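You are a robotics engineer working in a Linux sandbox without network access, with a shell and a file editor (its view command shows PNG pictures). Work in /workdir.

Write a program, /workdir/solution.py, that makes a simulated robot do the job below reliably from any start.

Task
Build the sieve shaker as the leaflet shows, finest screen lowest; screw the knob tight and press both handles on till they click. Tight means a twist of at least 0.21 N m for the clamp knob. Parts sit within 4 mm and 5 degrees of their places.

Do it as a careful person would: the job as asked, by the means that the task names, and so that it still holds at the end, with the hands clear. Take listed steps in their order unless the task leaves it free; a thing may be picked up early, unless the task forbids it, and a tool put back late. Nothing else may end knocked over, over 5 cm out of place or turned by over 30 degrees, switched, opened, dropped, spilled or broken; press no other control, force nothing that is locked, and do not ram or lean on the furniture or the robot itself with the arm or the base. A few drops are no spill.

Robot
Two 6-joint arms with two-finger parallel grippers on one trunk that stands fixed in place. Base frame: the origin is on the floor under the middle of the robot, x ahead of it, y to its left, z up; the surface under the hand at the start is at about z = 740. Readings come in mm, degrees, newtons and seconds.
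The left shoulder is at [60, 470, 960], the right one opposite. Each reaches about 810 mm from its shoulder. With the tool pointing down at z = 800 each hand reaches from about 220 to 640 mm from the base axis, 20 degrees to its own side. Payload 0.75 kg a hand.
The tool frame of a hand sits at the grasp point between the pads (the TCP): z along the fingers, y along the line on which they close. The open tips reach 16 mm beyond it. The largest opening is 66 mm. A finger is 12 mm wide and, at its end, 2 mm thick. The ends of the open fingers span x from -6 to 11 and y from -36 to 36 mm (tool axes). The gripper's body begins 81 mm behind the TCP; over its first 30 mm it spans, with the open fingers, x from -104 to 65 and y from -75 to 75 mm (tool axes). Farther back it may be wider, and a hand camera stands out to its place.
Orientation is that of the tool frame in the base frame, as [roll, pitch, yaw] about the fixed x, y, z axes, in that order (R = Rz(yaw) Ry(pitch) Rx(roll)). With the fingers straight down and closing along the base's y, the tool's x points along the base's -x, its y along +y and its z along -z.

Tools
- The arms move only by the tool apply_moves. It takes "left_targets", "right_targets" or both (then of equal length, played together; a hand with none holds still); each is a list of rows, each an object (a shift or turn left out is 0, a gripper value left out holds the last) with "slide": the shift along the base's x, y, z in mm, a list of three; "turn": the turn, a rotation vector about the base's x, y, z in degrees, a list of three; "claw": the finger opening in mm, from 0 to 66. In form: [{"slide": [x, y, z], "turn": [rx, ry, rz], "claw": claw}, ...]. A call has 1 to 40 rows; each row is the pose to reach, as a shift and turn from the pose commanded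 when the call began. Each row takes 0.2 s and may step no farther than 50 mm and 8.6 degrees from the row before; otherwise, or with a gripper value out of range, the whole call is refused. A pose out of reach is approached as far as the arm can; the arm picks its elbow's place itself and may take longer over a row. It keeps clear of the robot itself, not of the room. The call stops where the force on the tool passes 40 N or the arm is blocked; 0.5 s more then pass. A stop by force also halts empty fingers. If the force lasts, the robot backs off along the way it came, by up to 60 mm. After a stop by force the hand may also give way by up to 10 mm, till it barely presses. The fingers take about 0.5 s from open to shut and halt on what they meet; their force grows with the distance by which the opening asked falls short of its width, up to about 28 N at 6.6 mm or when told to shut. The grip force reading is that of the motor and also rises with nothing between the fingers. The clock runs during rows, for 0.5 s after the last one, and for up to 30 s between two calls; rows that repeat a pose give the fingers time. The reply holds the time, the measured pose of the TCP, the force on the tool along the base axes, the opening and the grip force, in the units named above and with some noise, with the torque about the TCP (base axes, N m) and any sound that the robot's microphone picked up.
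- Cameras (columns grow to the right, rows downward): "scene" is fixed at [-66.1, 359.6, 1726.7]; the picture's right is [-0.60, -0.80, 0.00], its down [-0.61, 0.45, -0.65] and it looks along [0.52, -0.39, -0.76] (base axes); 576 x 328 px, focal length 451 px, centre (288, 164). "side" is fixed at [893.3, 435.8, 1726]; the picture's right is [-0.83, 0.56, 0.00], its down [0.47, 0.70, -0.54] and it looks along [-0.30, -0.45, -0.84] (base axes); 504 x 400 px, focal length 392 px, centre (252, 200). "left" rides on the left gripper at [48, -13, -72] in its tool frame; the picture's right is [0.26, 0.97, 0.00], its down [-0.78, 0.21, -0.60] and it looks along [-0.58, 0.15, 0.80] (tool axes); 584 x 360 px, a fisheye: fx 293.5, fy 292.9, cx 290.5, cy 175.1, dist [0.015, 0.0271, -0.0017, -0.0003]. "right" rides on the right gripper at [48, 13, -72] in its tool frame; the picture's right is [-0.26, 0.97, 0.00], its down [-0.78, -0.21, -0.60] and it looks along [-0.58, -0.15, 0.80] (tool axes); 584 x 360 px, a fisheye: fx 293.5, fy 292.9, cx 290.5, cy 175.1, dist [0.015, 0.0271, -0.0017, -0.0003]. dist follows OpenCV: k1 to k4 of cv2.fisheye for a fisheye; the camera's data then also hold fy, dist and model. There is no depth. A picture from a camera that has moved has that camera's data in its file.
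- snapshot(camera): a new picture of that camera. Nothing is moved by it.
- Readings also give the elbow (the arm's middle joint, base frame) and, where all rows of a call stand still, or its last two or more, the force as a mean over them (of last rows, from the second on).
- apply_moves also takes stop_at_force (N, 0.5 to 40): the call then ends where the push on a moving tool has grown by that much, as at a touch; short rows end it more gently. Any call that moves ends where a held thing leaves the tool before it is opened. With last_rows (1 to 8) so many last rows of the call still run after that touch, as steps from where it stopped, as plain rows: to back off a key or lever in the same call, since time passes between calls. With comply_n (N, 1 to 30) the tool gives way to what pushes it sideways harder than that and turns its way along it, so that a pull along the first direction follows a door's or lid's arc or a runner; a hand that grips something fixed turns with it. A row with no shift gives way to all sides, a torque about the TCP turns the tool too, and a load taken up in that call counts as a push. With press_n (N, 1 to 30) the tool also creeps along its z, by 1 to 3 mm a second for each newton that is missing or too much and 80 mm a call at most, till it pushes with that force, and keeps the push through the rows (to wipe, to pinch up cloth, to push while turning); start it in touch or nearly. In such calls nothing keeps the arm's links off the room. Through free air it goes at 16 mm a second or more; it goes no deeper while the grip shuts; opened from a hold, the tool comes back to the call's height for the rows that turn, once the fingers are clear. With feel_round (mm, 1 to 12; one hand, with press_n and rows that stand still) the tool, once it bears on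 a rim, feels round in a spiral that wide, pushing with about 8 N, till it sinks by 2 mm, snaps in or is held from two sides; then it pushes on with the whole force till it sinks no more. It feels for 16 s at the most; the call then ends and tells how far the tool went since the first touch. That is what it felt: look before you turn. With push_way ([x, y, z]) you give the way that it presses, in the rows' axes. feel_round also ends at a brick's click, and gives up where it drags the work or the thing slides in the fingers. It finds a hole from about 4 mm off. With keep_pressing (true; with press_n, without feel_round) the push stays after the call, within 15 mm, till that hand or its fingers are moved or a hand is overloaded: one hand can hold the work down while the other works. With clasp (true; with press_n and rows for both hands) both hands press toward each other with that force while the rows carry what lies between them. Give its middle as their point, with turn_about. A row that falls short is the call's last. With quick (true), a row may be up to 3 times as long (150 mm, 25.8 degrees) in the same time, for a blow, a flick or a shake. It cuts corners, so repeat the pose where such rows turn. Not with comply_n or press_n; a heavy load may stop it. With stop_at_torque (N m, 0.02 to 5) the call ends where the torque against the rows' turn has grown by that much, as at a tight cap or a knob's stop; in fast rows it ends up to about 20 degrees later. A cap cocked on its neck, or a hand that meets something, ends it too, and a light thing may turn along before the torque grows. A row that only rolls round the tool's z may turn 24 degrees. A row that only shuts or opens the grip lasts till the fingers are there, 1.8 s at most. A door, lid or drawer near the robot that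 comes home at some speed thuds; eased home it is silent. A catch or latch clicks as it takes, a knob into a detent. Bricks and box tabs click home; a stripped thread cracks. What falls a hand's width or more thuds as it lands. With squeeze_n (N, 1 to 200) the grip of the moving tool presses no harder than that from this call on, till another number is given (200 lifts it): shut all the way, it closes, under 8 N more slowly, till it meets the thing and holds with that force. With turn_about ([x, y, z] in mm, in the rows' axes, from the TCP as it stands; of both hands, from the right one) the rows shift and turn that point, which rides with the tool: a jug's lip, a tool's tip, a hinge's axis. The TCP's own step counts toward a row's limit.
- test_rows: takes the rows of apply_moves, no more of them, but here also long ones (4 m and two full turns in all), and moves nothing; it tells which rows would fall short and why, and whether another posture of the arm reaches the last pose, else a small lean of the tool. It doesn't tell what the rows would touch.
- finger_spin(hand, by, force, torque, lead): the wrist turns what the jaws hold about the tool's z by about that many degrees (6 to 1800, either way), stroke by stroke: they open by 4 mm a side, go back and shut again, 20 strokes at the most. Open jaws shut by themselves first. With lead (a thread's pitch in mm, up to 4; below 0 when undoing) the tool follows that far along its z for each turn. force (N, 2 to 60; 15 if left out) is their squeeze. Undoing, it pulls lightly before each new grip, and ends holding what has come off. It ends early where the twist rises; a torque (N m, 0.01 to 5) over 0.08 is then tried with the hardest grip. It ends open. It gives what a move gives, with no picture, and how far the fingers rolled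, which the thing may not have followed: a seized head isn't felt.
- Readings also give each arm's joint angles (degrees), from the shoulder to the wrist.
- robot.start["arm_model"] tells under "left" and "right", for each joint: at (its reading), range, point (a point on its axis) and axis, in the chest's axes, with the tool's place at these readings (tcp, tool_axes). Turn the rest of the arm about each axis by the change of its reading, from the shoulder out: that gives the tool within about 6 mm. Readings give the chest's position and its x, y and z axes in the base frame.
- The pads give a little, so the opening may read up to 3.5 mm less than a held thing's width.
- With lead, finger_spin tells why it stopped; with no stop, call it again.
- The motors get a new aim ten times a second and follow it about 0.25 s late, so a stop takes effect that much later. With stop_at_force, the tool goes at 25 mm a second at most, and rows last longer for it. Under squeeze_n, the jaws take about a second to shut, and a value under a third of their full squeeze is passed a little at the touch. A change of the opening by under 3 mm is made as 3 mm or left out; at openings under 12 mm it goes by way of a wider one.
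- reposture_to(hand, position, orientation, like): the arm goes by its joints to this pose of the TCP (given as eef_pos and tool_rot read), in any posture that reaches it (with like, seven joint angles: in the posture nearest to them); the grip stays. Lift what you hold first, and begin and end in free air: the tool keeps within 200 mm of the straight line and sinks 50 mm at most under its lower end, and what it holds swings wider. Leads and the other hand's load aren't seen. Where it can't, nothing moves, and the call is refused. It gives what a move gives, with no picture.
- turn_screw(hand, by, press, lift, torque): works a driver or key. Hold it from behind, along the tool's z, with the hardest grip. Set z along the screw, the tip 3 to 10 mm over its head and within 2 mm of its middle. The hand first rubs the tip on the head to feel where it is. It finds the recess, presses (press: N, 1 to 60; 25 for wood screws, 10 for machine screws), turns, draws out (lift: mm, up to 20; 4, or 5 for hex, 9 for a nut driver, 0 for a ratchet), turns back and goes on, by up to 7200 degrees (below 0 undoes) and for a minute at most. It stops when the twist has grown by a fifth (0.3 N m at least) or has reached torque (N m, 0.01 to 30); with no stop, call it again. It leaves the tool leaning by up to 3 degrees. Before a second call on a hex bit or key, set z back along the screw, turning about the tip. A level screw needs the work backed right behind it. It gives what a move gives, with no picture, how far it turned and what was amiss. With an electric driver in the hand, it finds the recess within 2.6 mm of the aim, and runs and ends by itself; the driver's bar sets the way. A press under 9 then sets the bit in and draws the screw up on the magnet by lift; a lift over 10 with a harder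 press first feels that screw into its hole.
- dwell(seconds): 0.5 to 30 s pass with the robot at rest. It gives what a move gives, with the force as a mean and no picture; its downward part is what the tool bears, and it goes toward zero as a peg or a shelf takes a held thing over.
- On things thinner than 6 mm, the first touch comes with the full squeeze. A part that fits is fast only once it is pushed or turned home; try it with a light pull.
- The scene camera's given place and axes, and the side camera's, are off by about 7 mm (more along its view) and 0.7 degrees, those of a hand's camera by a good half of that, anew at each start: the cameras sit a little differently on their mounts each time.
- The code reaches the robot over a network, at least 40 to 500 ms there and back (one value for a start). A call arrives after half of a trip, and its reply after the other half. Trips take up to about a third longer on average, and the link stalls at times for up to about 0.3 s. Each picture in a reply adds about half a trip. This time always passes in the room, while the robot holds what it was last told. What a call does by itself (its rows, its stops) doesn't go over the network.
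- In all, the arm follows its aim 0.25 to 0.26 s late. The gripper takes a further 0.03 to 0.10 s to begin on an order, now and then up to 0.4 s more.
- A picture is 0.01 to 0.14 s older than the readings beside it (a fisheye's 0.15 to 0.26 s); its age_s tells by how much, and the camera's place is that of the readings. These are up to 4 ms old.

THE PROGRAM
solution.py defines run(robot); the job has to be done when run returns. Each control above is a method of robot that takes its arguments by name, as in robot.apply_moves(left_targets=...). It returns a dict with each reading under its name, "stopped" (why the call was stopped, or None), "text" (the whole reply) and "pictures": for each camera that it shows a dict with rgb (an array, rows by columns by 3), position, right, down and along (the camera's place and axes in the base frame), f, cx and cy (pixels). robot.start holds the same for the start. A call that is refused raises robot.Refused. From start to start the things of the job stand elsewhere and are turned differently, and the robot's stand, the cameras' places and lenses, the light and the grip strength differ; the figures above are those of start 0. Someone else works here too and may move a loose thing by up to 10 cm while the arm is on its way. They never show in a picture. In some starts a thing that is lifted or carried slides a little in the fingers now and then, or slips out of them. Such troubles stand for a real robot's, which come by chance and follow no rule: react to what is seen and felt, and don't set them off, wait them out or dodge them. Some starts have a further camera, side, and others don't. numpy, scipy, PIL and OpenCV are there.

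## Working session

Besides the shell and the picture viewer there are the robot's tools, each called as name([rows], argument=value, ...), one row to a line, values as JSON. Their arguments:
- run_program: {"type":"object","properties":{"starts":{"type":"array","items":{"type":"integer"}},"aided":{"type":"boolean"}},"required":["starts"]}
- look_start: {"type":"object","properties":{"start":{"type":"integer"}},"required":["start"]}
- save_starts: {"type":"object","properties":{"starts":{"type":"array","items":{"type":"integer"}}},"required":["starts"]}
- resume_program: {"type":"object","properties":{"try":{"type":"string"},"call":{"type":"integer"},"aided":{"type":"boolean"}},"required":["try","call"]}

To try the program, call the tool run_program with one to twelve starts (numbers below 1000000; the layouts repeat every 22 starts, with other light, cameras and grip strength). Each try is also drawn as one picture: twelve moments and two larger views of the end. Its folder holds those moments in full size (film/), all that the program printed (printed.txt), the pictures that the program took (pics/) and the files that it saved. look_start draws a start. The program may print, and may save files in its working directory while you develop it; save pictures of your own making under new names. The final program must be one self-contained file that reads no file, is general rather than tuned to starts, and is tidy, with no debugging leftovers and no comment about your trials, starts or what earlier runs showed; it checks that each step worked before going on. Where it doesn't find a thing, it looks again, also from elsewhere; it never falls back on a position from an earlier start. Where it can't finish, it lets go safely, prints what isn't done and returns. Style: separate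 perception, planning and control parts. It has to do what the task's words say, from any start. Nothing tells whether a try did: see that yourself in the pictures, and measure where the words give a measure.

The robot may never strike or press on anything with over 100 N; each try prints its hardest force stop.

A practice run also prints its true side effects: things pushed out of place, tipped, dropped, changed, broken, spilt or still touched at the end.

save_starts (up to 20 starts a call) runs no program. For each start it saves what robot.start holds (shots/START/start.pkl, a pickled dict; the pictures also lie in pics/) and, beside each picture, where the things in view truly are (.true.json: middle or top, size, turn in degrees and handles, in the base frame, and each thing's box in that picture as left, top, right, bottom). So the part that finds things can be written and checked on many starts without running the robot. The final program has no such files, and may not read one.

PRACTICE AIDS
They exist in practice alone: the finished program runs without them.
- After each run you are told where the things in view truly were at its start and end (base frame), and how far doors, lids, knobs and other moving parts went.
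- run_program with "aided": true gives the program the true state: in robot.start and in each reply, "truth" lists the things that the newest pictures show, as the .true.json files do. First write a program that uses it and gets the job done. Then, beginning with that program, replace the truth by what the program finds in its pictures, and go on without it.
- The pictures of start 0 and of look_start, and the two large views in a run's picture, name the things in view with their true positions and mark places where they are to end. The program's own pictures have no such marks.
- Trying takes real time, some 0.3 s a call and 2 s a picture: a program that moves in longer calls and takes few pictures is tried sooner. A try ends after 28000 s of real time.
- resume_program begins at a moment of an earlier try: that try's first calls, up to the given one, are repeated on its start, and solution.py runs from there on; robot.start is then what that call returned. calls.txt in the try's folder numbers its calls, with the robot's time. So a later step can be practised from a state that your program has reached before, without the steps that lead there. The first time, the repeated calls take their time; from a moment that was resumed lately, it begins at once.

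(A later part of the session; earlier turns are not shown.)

```bash
cd /workdir; ls; ls dev; wc -l src/*.py; cat dev/mk.sh; cat dev/y1.py; cat dev/devlib.py
```

```text
dev
old
pics
runs
shots
solution.py
src
start0
v
D.pkl
F.pkl
F2.pkl
G.pkl
R.pkl
S.py
V.npy
cal.pkl
cal0.py
col.py
col2.py
common.py
conv.py
d1.txt
d2.txt
devlib.py
dry.py
ev.py
fing.py
fric.py
geo.py
geo2.py
kin.py
kin2.py
mk.sh
mounts.pkl
o0.pkl
o1.pkl
ov.py
sh.py
t1.py
t10.py
t11.py
t12.py
t13.py
t14.py
t15.py
t16.py
t17.py
t18.py
t19.py
t1r.py
t2.py
t20.py
t21.py
t22.py
t23.py
t24.py
t25.py
t26.py
t27.py
t3.py
t4.py
t5.py
t6.py
t7.py
t8.py
t9.py
vis0.py
x1.py
x2.py
x3.py
x4.py
x5.py
xlib.py
y1.py
y2.py
y3.py
y4.py
   226 src/a_geometry.py
   222 src/b_parts.py
   570 src/c_perception.py
   320 src/d_planning.py
   183 src/e_control.py
   261 src/f_skills.py
   383 src/g_task.py
  2165 total
#!/bin/bash
cd /workdir; cat src/[a-z]_*.py dev/devlib.py dev/$1.py > solution.py
def run(robot):
    flow(*begin(robot))
import pickle, time, os, traceback
np.set_printoptions(precision=2,suppress=True,linewidth=200)
LOGF=open('notes.txt','w')
def fmt(v):
    if isinstance(v,(str,bool,int)) or v is None: return str(v)
    try: return '('+' '.join('%.2f'%x if abs(x)<3 else '%.1f'%x for x in np.ravel(v))+')' if np.ndim(v) else '%.2f'%v
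    except Exception: return str(v)
class Rec:
    def __init__(s,robot,first=0): s.r=robot; s.first=first; s.start=robot.start; s.Refused=robot.Refused; s.log=[dict(robot.start,call='start',args={},tag='')]; s.tag=''; s.truth={}; s._t(robot.start)
    def _t(s,r):
        for t in r.get('truth',[]):
            L=s.truth.setdefault(t['name'],[]); L[:]=[o for o in L if np.hypot(*(np.array(o['centre'])-t['centre'])[:2])>20 and t['name'].startswith('wooden')]+[t]
    def n(s): return s.first+len(s.log)-1
    def note(s,*a,**k): print(s.n(),*a,*[f'{n}={fmt(v)}' for n,v in k.items()],file=LOGF,flush=True)
    def __getattr__(s,n):
        def f(**k):
            r=getattr(s.r,n)(**k); e=dict(r,call=n,args=k,tag=s.tag)
            if 'pictures' in r: e['pictures']={c:dict(p,rgb=cv2.imencode('.png',p['rgb'])[1]) for c,p in r['pictures'].items()}
            s.log.append(e); s._t(r)
            odd=[l for l in r['text'].split('\n') if not l.startswith(('t:','left_','right_','chest','left joints','right joints')) and n!='snapshot']
            if odd: s.note('#',' | '.join(odd)[:300])
            return r
        return f
    def dump(s): pickle.dump((s.first,s.log),open('log.pkl','wb'))
SHAPES=dict(BASE=BASE,PAN=PAN,SCREEN=SCREEN,COVER=COVER,HOOP=HOOP,WASHER=WASHER,KNOB=KNOB,HANDLE=HANDLE)
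def state_of(B):
    W=B.world
    return dict(arms=[dict(error=a.model.error.copy(),aim=a.aim,aim_known=a.aim_known,load=None if a.load is None else W.things.index(a.load),load_pose=a.load_pose,load_grip=a.load_grip,tone=W.table_tones.get(a.model)) for a in B.arms],
      things=[{k:v for k,v in vars(t).items() if k!='shape'} for t in W.things],leaf=W.leaflet_distance,mis=B.mismatches)
def restore(B,S):
    W=B.world
    for a,d in zip(B.arms,S['arms']):
        a.model.error=d['error']; a.aim=d['aim']; a.aim_known=d['aim_known']; a.load=None if d['load'] is None else W.things[d['load']]; a.load_pose=d['load_pose']; a.load_grip=d.get('load_grip'); W.table_tones[a.model]=d['tone']
    for t,d in zip(W.things,S['things']): vars(t).update(d)
    B.mismatches=S.get('mis',[]); W.leaflet_distance=S['leaf']; W.sightings=[]
def mark(R,B,name):
    import copy
    pickle.dump(state_of(B),open(f'state_{R.n()}.pkl','wb')); R.note('== state',name,'t=%.0f'%B.link.readings['t'])
def begin(robot,run=None,call=0):
    R=Rec(robot,call); B=Builder(R); B.note=R.note
    if run: restore(B,pickle.load(open(f'/workdir/runs/{run}/state_{call}.pkl','rb')))
    return R,B
def tr(R,n):
    return ' ; '.join(f"{t['centre']} z{t['foot_top_z']} tilt{t['tilt']} yaw{t['yaw']}" for t in R.truth.get(n,[])[-1:])
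TN={'pan':'catch pan','hoop':'wooden hoop','cover':'shaker cover','washer':'thick washer','knob':'clamp knob','handle':'wooden handle','base':'shaker base'}
def flow(R,B,first=None,last=None):
    steps=B.steps(); names=[s[0] for s in steps]; i=names.index(first) if first else 0; j=names.index(last)+1 if last else None
    for s in steps[:i]:
        for so in s[2:]:
            if isinstance(so,Socket): so.part=min(B.world.riders(),key=lambda t:norm(t.on_base[:3,3]-so.at(so.seat)))
    try:
        for name,step,*a in steps[i:j]:
            R.tag=name; B.attempt(step,*a); mark(R,B,name)
        print('DONE')
    except Exception as e: R.note(traceback.format_exc()[-900:]); print('FAILED',R.tag,repr(e))
    try: R.tag='withdraw'; B.withdraw()
    finally: R.dump()
```

```bash
cd /workdir; cat src/a_geometry.py src/b_parts.py
```

```text
"""Builds the sieve shaker: pan, screens and hoops, cover, washer, clamp knob and handles.

Lengths are in mm and angles in degrees.  A pose is a 4 x 4 matrix in the robot's base frame.
"""
import collections
import itertools

import cv2
import numpy as np
from scipy.spatial.transform import Rotation

# ======================================================================================
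# Geometry
# ======================================================================================

TABLE = 740.0
UP = np.array([0.0, 0.0, 1.0])
DOWN = np.diag([-1.0, 1.0, -1.0])


def norm(v):
    return float(np.linalg.norm(v))


def skew(v):
    return np.array([[0.0, -v[2], v[1]], [v[2], 0.0, -v[0]], [-v[1], v[0], 0.0]])


def turn(vector):
    """The rotation matrix of a rotation vector."""
    return cv2.Rodrigues(np.radians(np.array(vector, float)))[0]


def turn_of(matrix):
    """The rotation vector of a rotation matrix."""
    axis = 0.5 * np.array([matrix[2, 1] - matrix[1, 2], matrix[0, 2] - matrix[2, 0], matrix[1, 0] - matrix[0, 1]])
    sine, cosine = norm(axis), 0.5 * (np.trace(matrix) - 1)
    if cosine < -0.99:
        return Rotation.from_matrix(matrix).as_rotvec(degrees=True)
    return np.degrees(axis * np.arctan2(sine, cosine) / max(sine, 1e-12))


def about_y(angle):
    c, s = np.cos(np.radians(angle)), np.sin(np.radians(angle))
    return np.array([[c, 0.0, s], [0.0, 1.0, 0.0], [-s, 0.0, c]])


def about_z(angle):
    c, s = np.cos(np.radians(angle)), np.sin(np.radians(angle))
    return np.array([[c, -s, 0.0], [s, c, 0.0], [0.0, 0.0, 1.0]])


def pose(position=(0, 0, 0), axes=None):
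    result = np.eye(4)
    result[:3, 3] = position
    if axes is not None:
        result[:3, :3] = axes
    return result


def inverse(frame):
    return pose(-frame[:3, :3].T @ frame[:3, 3], frame[:3, :3].T)


def apply(frame, points):
    return np.asarray(points, float) @ frame[:3, :3].T + frame[:3, 3]


def shifted(frame, shift):
    return pose(frame[:3, 3] + shift, frame[:3, :3])


def nudged(frame, step):
    """The pose after a shift and a turn (six numbers) in its own axes."""
    return frame @ pose(step[:3], turn(step[3:]))


def difference(first, second):
    """The six numbers that nudge the first pose onto the second."""
    step = inverse(first) @ second
    return np.r_[step[:3, 3], turn_of(step[:3, :3])]


def blend(first, second, share):
    spin = turn_of(second[:3, :3] @ first[:3, :3].T)
    return pose(first[:3, 3] + share * (second[:3, 3] - first[:3, 3]), turn(share * spin) @ first[:3, :3])


def tool_axes(heading, lean):
    """Fingers that lean from straight down toward a heading and close level, across it."""
    return about_z(heading) @ about_y(-lean) @ DOWN


def bearing(vector):
    return float(np.degrees(np.arctan2(vector[1], vector[0])))


def direction(angle):
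    return about_z(angle)[:, 0]


def wrapped(angle, period=360.0):
    return (angle + period / 2) % period - period / 2


def tilt(frame):
    return float(np.degrees(np.arccos(np.clip(frame[2, 2], -1, 1))))


def is_standing(frame):
    """Whether a part with this pose stands upright on the table."""
    return frame[2, 3] < TABLE + 5.5 and tilt(frame) < 4


def upright(frame, height=TABLE):
    return pose((frame[0, 3], frame[1, 3], height), about_z(bearing(frame[:, 0])))


def spun(frame, angle):
    """The pose turned about its own z."""
    return frame @ pose(axes=about_z(angle))


def backed(tool, distance):
    return shifted(tool, -distance * tool[:3, 2])


def orthonormal(matrix):
    u, _, vt = np.linalg.svd(matrix)
    return u @ vt


class ArmModel:
    """Kinematics of one arm, as its motors read it and as it truly stands.

    `error` holds the gap between the two: joint zeros (6), the shoulder's place (3) and
    tilt (2), the give of four joints under gravity (4) and the camera's seat (6).
    """

    UPPER, CRANK, FORE, HAND = 305.85, 11.23, 300.0, 199.7
    ERROR_SPREAD = np.array([1.6] * 6 + [4.0] * 3 + [0.4] * 2 + [0.1, 0.1, 0.4, 0.4] + [3.0] * 3 + [0.3] * 3)
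    SEAT = slice(15, 21)
    LOW = np.array([-120.0, -45.0, 31.0, -160.0, 16.0, -165.0])
    HIGH = np.array([120.0, 69.0, 165.0, 160.0, 118.0, 165.0])

    def __init__(self, side):
        self.side = side
        self.sign = 1.0 if side == "right" else -1.0
        self.shoulder = np.array([60.0, -470.0 * self.sign, 960.0])
        self.error = np.zeros(len(self.ERROR_SPREAD))
        s = self.sign
        axes = np.array([[-0.2559 * s, 0.9667, 0], [-0.7757, -0.2053 * s, -0.5968], [-0.5769, -0.1528 * s, 0.8024]])
        self.drawn_seat = pose((48.5, 13.1 * s, -72.7), orthonormal(axes.T))

    def links(self, joints):
        """The elbow, the wrist, the six joint axes and the tool's pose."""
        waist = about_z(joints[0])
        elbow = self.shoulder + waist @ about_y(joints[1] + self.CRANK)[:, 2] * self.UPPER
        forearm = waist @ about_y(joints[1] + joints[2])
        wrist = elbow + forearm[:, 2] * self.FORE
        rolled = forearm @ about_z(joints[3])
        hand = rolled @ about_y(joints[4]) @ about_z(joints[5])
        axes = np.array([UP, waist[:, 1], waist[:, 1], forearm[:, 2], rolled[:, 1], hand[:, 2]])
        return elbow, wrist, axes, pose(wrist + hand[:, 2] * self.HAND, hand)

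    def read_pose(self, joints):
        return self.links(joints)[3]

    def read_joints(self, tool):
        """The joints for a tool pose, with the wrist's pitch positive; None if out of reach."""
        reach = tool[:3, 3] - tool[:3, 2] * self.HAND - self.shoulder
        cosine = (reach @ reach - self.UPPER ** 2 - self.FORE ** 2) / (2 * self.UPPER * self.FORE)
        if abs(cosine) > 1:
            return None
        bend = np.arccos(cosine)
        rise = np.arctan2(np.hypot(*reach[:2]), reach[2]) - np.arctan2(self.FORE * np.sin(bend), self.UPPER + self.FORE * cosine)
        waist, shoulder, elbow = bearing(reach), np.degrees(rise) - self.CRANK, np.degrees(bend) + self.CRANK
        hand = (about_z(waist) @ about_y(shoulder + elbow)).T @ tool[:3, :3]
        return np.array([waist, shoulder, elbow, bearing(hand[:, 2]), tilt(hand), bearing([-hand[2, 0], hand[2, 1]])])

    def weight_torques(self, joints):
        """What gravity puts on each joint, in N m."""
        elbow, wrist, axes, tool = self.links(joints)
        masses = np.array([0.8, 0.55, 0.45, 0.12, 0.6]) * 9.81e-3
        centres = np.array([0.35 * self.shoulder + 0.65 * elbow, 0.6 * elbow + 0.4 * wrist, 0.15 * elbow + 0.85 * wrist,
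                            wrist + 50 * tool[:3, 2], wrist + 110 * tool[:3, 2] - 22 * tool[:3, 0]])
        torques = np.zeros(6)
        for joint, pivot, first in ((1, self.shoulder, 0), (2, elbow, 1), (3, wrist, 3), (4, wrist, 3)):
            lever = masses[first:] @ (centres[first:] - pivot)
            torques[joint] = axes[joint, 1] * lever[0] - axes[joint, 0] * lever[1]
        return torques

    def push_torques(self, joints, force):
        """What a force on the TCP puts on each joint, in N m."""
        elbow, wrist, axes, tool = self.links(joints)
        levers = tool[:3, 3] - np.array([self.shoulder, self.shoulder, elbow, wrist, wrist, wrist])
        return (axes * np.cross(levers, force)).sum(1) / 1000

    def _stand(self, error):
        return pose(self.shoulder + error[6:9], turn([error[9], error[10], 0])) @ pose(-self.shoulder)

    def _joint_gap(self, joints, error):
        return error[:6] + np.r_[0, error[11:15], 0] * self.weight_torques(joints)

    def true_pose(self, joints, error=None):
        error = self.error if error is None else error
        return self._stand(error) @ self.read_pose(joints + self._joint_gap(joints, error))

    def seat(self, error=None):
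        """The camera's pose in the tool's frame."""
        step = (self.error if error is None else error)[self.SEAT]
        return pose(self.drawn_seat[:3, 3] + step[:3], turn(step[3:]) @ self.drawn_seat[:3, :3])

    def camera_pose(self, joints, error=None):
        return self.true_pose(joints, error) @ self.seat(error)

    def joints_for(self, tool):
        """The joint readings at which the tool truly has this pose; None if out of reach."""
        joints = self.read_joints(inverse(self._stand(self.error)) @ tool)
        return None if joints is None else joints - self._joint_gap(joints, self.error)

    def room(self, joints):
        """How many degrees the joints keep from the range in which the arm moves well."""
        return -np.inf if joints is None else float(min((joints - self.LOW).min(), (self.HIGH - joints).min()))


# ======================================================================================
# The parts and the gripper
# ======================================================================================

def ring_points(radius, height, count, centre=(0.0, 0.0)):
    """Points on a level circle, and the tangents there."""
    angle = (np.arange(count) + 0.5) * 2 * np.pi / count
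    cos, sin = np.cos(angle), np.sin(angle)
    return np.c_[centre[0] + radius * cos, centre[1] + radius * sin, np.full(count, height)], np.c_[-sin, cos, np.zeros(count)]


def line_points(first, last, count):
    first, last = np.array(first, float), np.array(last, float)
    share = (np.arange(count)[:, None] + 0.7) / (count + 0.4)
    return first + share * (last - first), np.tile((last - first) / norm(last - first), (count, 1))


def flank_points(wall, eye, count, centre=(0.0, 0.0)):
    """The two lines along which an upright cylinder or cone is seen to end."""
    (low_radius, low), (high_radius, high) = wall
    toward = eye[:2] - centre
    spread = np.degrees(np.arccos(low_radius / max(norm(toward), low_radius + 1)))
    ways = [direction(bearing(toward) + side * spread)[:2] for side in (-1, 1)]
    return [line_points([*(centre + low_radius * way), low], [*(centre + high_radius * way), high], count) for way in ways]


def skin_points(bands):
    """Points on a round part whose +x side faces the eye; a band is (radius, height, middle angle, span, count)."""
    return np.array([radius * direction(middle + span * ((k + 0.5) / count - 0.5)) + height * UP
                     for radius, height, middle, span, count in bands for k in range(count)])


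class Shape:
    """A round part standing on z = 0.

    rings: its circular edges (radius, height).  walls: cylinders seen in outline.
    solids: its material (inner radius, outer radius, bottom, top).
    skin, around: bands that show the part's own colour, and bands that do not.
    lies: how it rests when fallen over (tilt, height of its foot).
    """

    period = 0.0

    def __init__(self, rings, walls, solids, skin, around, lies=()):
        self.rings, self.walls, self.solids, self.lies = rings, walls, solids, lies
        self.skin, self.around = skin_points(skin), skin_points(around)
        self.radius = max(solid[1] for solid in solids)
        self.height = max(solid[3] for solid in solids)

    def edge_groups(self, eye):
        groups = [ring_points(radius, height, int(16 + radius)) for radius, height in self.rings]
        for wall in self.walls:
            groups += flank_points(wall, eye, int(2 + (wall[1][1] - wall[0][1]) / 3.5))
        return groups

    def edges(self, eye):
        """Edge points and their tangents, as they lie for an eye at this place."""
        groups = self.edge_groups(eye)
        return np.vstack([group[0] for group in groups]), np.vstack([group[1] for group in groups])

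    def hides(self, points, eye, swell=-0.25):
        """Which points lie behind the part's material."""
        ray = eye - points
        rise = np.where(abs(ray[:, 2]) < 1e-6, 1e-6, ray[:, 2])
        nearest = -(points[:, :2] * ray[:, :2]).sum(1) / ((ray[:, :2] ** 2).sum(1) + 1e-9)
        hidden = np.zeros(len(points), bool)
        for inner, outer, bottom, top in self.solids:
            ends = (np.array([[bottom - swell], [top + swell]]) - points[:, 2]) / rise
            enter, leave = np.maximum(ends.min(0), 0), np.minimum(ends.max(0), 1)
            shares = np.array([np.clip(nearest, enter, leave), enter, leave])
            radii = np.linalg.norm(points[:, :2] + shares[..., None] * ray[:, :2], axis=2)
            hidden |= (leave > enter) & (radii[0] < outer + swell) & (radii[1:].max(0) > inner - swell)
        return hidden

    def distance(self, points):
        """How far the points are from the part's material."""
        radius, height = np.hypot(points[..., 0], points[..., 1]), points[..., 2]
        return np.min([outside(np.maximum(inner - radius if inner else -1e3, radius - outer), np.maximum(bottom - height, height - top))
                       for inner, outer, bottom, top in self.solids], axis=0)


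def outside(across, along):
    """The signed distance from a body, given those from its sides and from its ends."""
    return np.hypot(np.maximum(across, 0), np.maximum(along, 0)) + np.minimum(np.maximum(across, along), 0)


class HandleShape(Shape):
    """Only the far half of the rounded top shows as an edge.  The shade of the wood changes at a seam near the foot."""

    SEAM = 22.5

    def edge_groups(self, eye):
        groups = super().edge_groups(eye)
        points, tangents = groups[1]
        far = points[:, :2] @ eye[:2] < 0
        return [groups[0], (points[far], tangents[far])] + groups[2:]


class KnobShape(Shape):
    period = 60.0
    CORNER, FLATS, HEAD = 19.0, 33.0, (15.9, 27.8)

    def edge_groups(self, eye):
        corners = [self.CORNER * direction(30 + 60 * k) for k in range(7)]
        groups = super().edge_groups(eye)
        for first, second in zip(corners, corners[1:]):
            groups += [line_points(first + height * UP, second + height * UP, 5) for height in self.HEAD]
            groups.append(line_points(first + self.HEAD[0] * UP, first + self.HEAD[1] * UP, 3))
        return groups


class BaseShape(Shape):
    """The board, long along x, with the rod in its middle and a peg at each end; the rod's edges are ROD's."""

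    period = 180.0
    HALF = np.array([124.3, 61.5])
    UNDERSIDE, SHOULDER, DECK = 2.6, 18.3, 20.0
    PIN, ROD_TOP, PEG_TOP, PEG_SPAN = 4.0, 195.0, 39.0, 100.0

    def __init__(self):
        super().__init__([], [], [(0, self.PIN, 0, self.ROD_TOP)], [], [])
        self.skin = np.array([(x, y, self.DECK) for x in np.linspace(-112, 112, 8) for y in (-50, -17, 17, 50)])
        self.around = np.array([(x, y, 0) for x in np.linspace(-110, 110, 6) for y in (-90, 90)]
                               + [(x, y, 0) for x in (-152, 152) for y in (-45, 0, 45)])
        self.radius = norm(self.HALF)
        self.pegs = [np.array([side * self.PEG_SPAN, 0.0]) for side in (-1, 1)]

    def edge_groups(self, eye):
        corners = self.HALF * [(1, 1), (-1, 1), (-1, -1), (1, -1), (1, 1)]
        groups = []
        for first, second in zip(corners, corners[1:]):
            middle = (first + second) / 2
            height = self.UNDERSIDE if (eye[:2] - middle) @ middle > 0 else self.SHOULDER
            groups.append(line_points([*first, height], [*second, height], int(norm(second - first) / 6)))
        for peg in self.pegs:
            groups += flank_points(((self.PIN, self.DECK + 1), (self.PIN, self.PEG_TOP - 2)), eye, 7, peg)
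        return groups

    def distance(self, points):
        height = points[..., 2]
        over = abs(points[..., :2]) - self.HALF
        board = outside(outside(over[..., 0], over[..., 1]), height - self.DECK)
        peg = outside(np.hypot(abs(points[..., 0]) - self.PEG_SPAN, points[..., 1]) - self.PIN, height - self.PEG_TOP)
        return np.minimum(np.minimum(board, peg), super().distance(points))


SCREEN = Shape(rings=[(60.5, 0), (60.5, 14.7), (57.3, 14.7), (11.1, 30.5), (4.2, 30.5)],
               walls=[((11.1, 9), (11.1, 30)), ((60.5, 0), (60.5, 14.7))],
               solids=[(57.3, 60.5, 0, 14.7), (0, 60.5, 0, 7.9), (0, 11.1, 0, 30.5)],
               skin=[(60.5, 7, 0, 140, 8), (57.3, 11, 180, 140, 8), (59, 14.7, 0, 360, 12), (11, 22, 0, 90, 3)],
               around=[(76, 0, 0, 260, 12)])
COVER = Shape(rings=[(60.5, 0), (60.5, 9.0), (15.7, 10), (15.7, 28.0), (4.2, 28.6)],
              walls=[((15.7, 10), (15.7, 28)), ((60.5, 0), (60.5, 9))],
              solids=[(0, 60.5, 0, 9.0), (0, 15.7, 0, 28.0)],
              skin=[(55, 10, 0, 360, 14), (35, 10, 0, 360, 8)], around=[(74, 0, 0, 280, 12)])
PAN = Shape(rings=[(55, 0), (55, 29.5), (10, 26.8), (4.2, 26.8), (53.5, 1.5)],
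            walls=[((10, 3), (10, 26)), ((55, 0), (55, 29.5))],
            solids=[(53.5, 55, 0, 29.5), (0, 55, 0, 1.5), (0, 10, 0, 26.8)],
            skin=[(53, 18, 180, 150, 10), (40, 2, 180, 200, 8), (20, 2, 0, 360, 4), (55, 15, 0, 120, 4)],
            around=[(70, 0, 0, 220, 10), (70, 30, 180, 120, 4)])
HOOP = Shape(rings=[(55, 0), (55, 29.4), (49.4, 29.4), (49.4, 0)], walls=[((55, 0), (55, 29.4))],
             solids=[(49.4, 55, 0, 29.4)],
             skin=[(52.2, 29.4, 0, 360, 16), (49.4, 18, 180, 120, 7), (55, 15, 0, 120, 7)],
             around=[(68, 0, 0, 200, 8), (68, 30, 180, 120, 4), (30, 0, 180, 140, 5)])
WASHER = Shape(rings=[(14, 0), (14, 9.6), (4.2, 9.6)], walls=[((14, 0), (14, 9.6))], solids=[(0, 14, 0, 9.6)],
               skin=[(9.5, 9.6, 0, 360, 8)], around=[(21, 0, 0, 200, 6), (21, 10, 180, 160, 4)], lies=[(90, 14)])
KNOB = KnobShape(rings=[(10.5, 0)], walls=[((10.5, 0), (10.5, 15.9))], solids=[(0, 10.5, 0, 15.9), (0, 16.5, 15.9, 27.8)],
                 skin=[(11, 27.8, 0, 360, 8), (17, 22, 0, 100, 3)], around=[(26, 28, 180, 220, 7), (22, 0, 0, 140, 4)],
                 lies=[(70, 10), (93, 17.6)])
HANDLE = HandleShape(rings=[(12.5, 0), (12.7, 70.6)], walls=[((12.5, 0), (14, 68.4))], solids=[(0, 12.3, 0, 68.4), (0, 11, 0, 72)],
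                     skin=[(13, z, 0, 80, 2) for z in (8, 22, 36, 50, 64)] + [(6, 72, 0, 360, 3)],
                     around=[(21, z, 0, 360, 2) for z in (10, 35, 60)] + [(22, 72, 180, 100, 2), (21, 0, 0, 100, 2)],
                     lies=[(88, 12.3)])
BASE = BaseShape()
ROD = Shape(rings=[], walls=[((BASE.PIN, BASE.DECK + 1), (BASE.PIN, BASE.ROD_TOP - 2))], solids=BASE.solids, skin=[], around=[])


class Thing:
    """A part and what is known of it: its pose, the point of the base that it is meant for, and its pose there once mounted."""

    def __init__(self, name, shape, colour):
        self.name, self.shape, self.colour = name, shape, colour
        self.pose = self.seat = self.on_base = None

    @property
    def place(self):
        return self.pose[:3, 3]

    @property
    def stands(self):
        return is_standing(self.pose)


FINGER_OUTLINE = np.array([[(9, 0, 15.3), (21.5, 6, -44), (33, 7, -58), (32, 8, -81)],
                           [(9, 2.4, 15.3), (21, 27, -44), (33, 29, -58), (32, 30, -81)],
                           [(-1, 2.4, 15.3), (-22.5, 27, -44), (-28, 28, -58), (-29, 30, -81)],
                           [(-1, 0, 15.3), (-22.5, 6, -44), (-28, 7, -58), (-29, 8, -81)]], float)


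def both_fingers(points, opening):
    """Points of one finger, with y counted from its pad, for each of the two fingers."""
    return [(points + (0, opening / 2, 0)) * (1, side, 1) for side in (1, -1)]


def gripper_balls(model, opening):
    """Balls (x, y, z, radius) in the tool's frame that stand in for the fingers and the hand."""
    finger = np.vstack([np.linspace(first, last, count, endpoint=False) for line in FINGER_OUTLINE
                        for first, last, count in zip(line, line[1:], (12, 3, 3))])
    fingers = np.vstack(both_fingers(finger, opening))
    rail = [(x, y, -98, 18) for x in (-15, 15) for y in np.linspace(-55, 55, 7)]
    bracket = [(x, y, z, 12) for x, z in ((-94, -105), (-74, -118), (-96, -126)) for y in (-10, 0, 10)] + [(-48, 0, -120, 16)]
    rest = [(51, 13 * model.sign, -80, 16), (0, 0, -135, 38), (0, 0, -170, 36), (0, 0, -200, 38)]
    return np.vstack([np.c_[fingers, np.full(len(fingers), 0.5)], rail, bracket, rest])


def arm_balls(model, joints, hand):
    """Balls in the base frame that stand in for the arm with this hand on it."""
    elbow, wrist, _, _ = model.links(joints)
    limbs = np.vstack([np.linspace(wrist, elbow, 7)[1:], np.linspace(elbow, model.shoulder, 6)[1:]])
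    return np.vstack([np.c_[apply(model.true_pose(joints), hand[:, :3]), hand[:, 3]], np.c_[limbs, np.full(len(limbs), 45)]])
```

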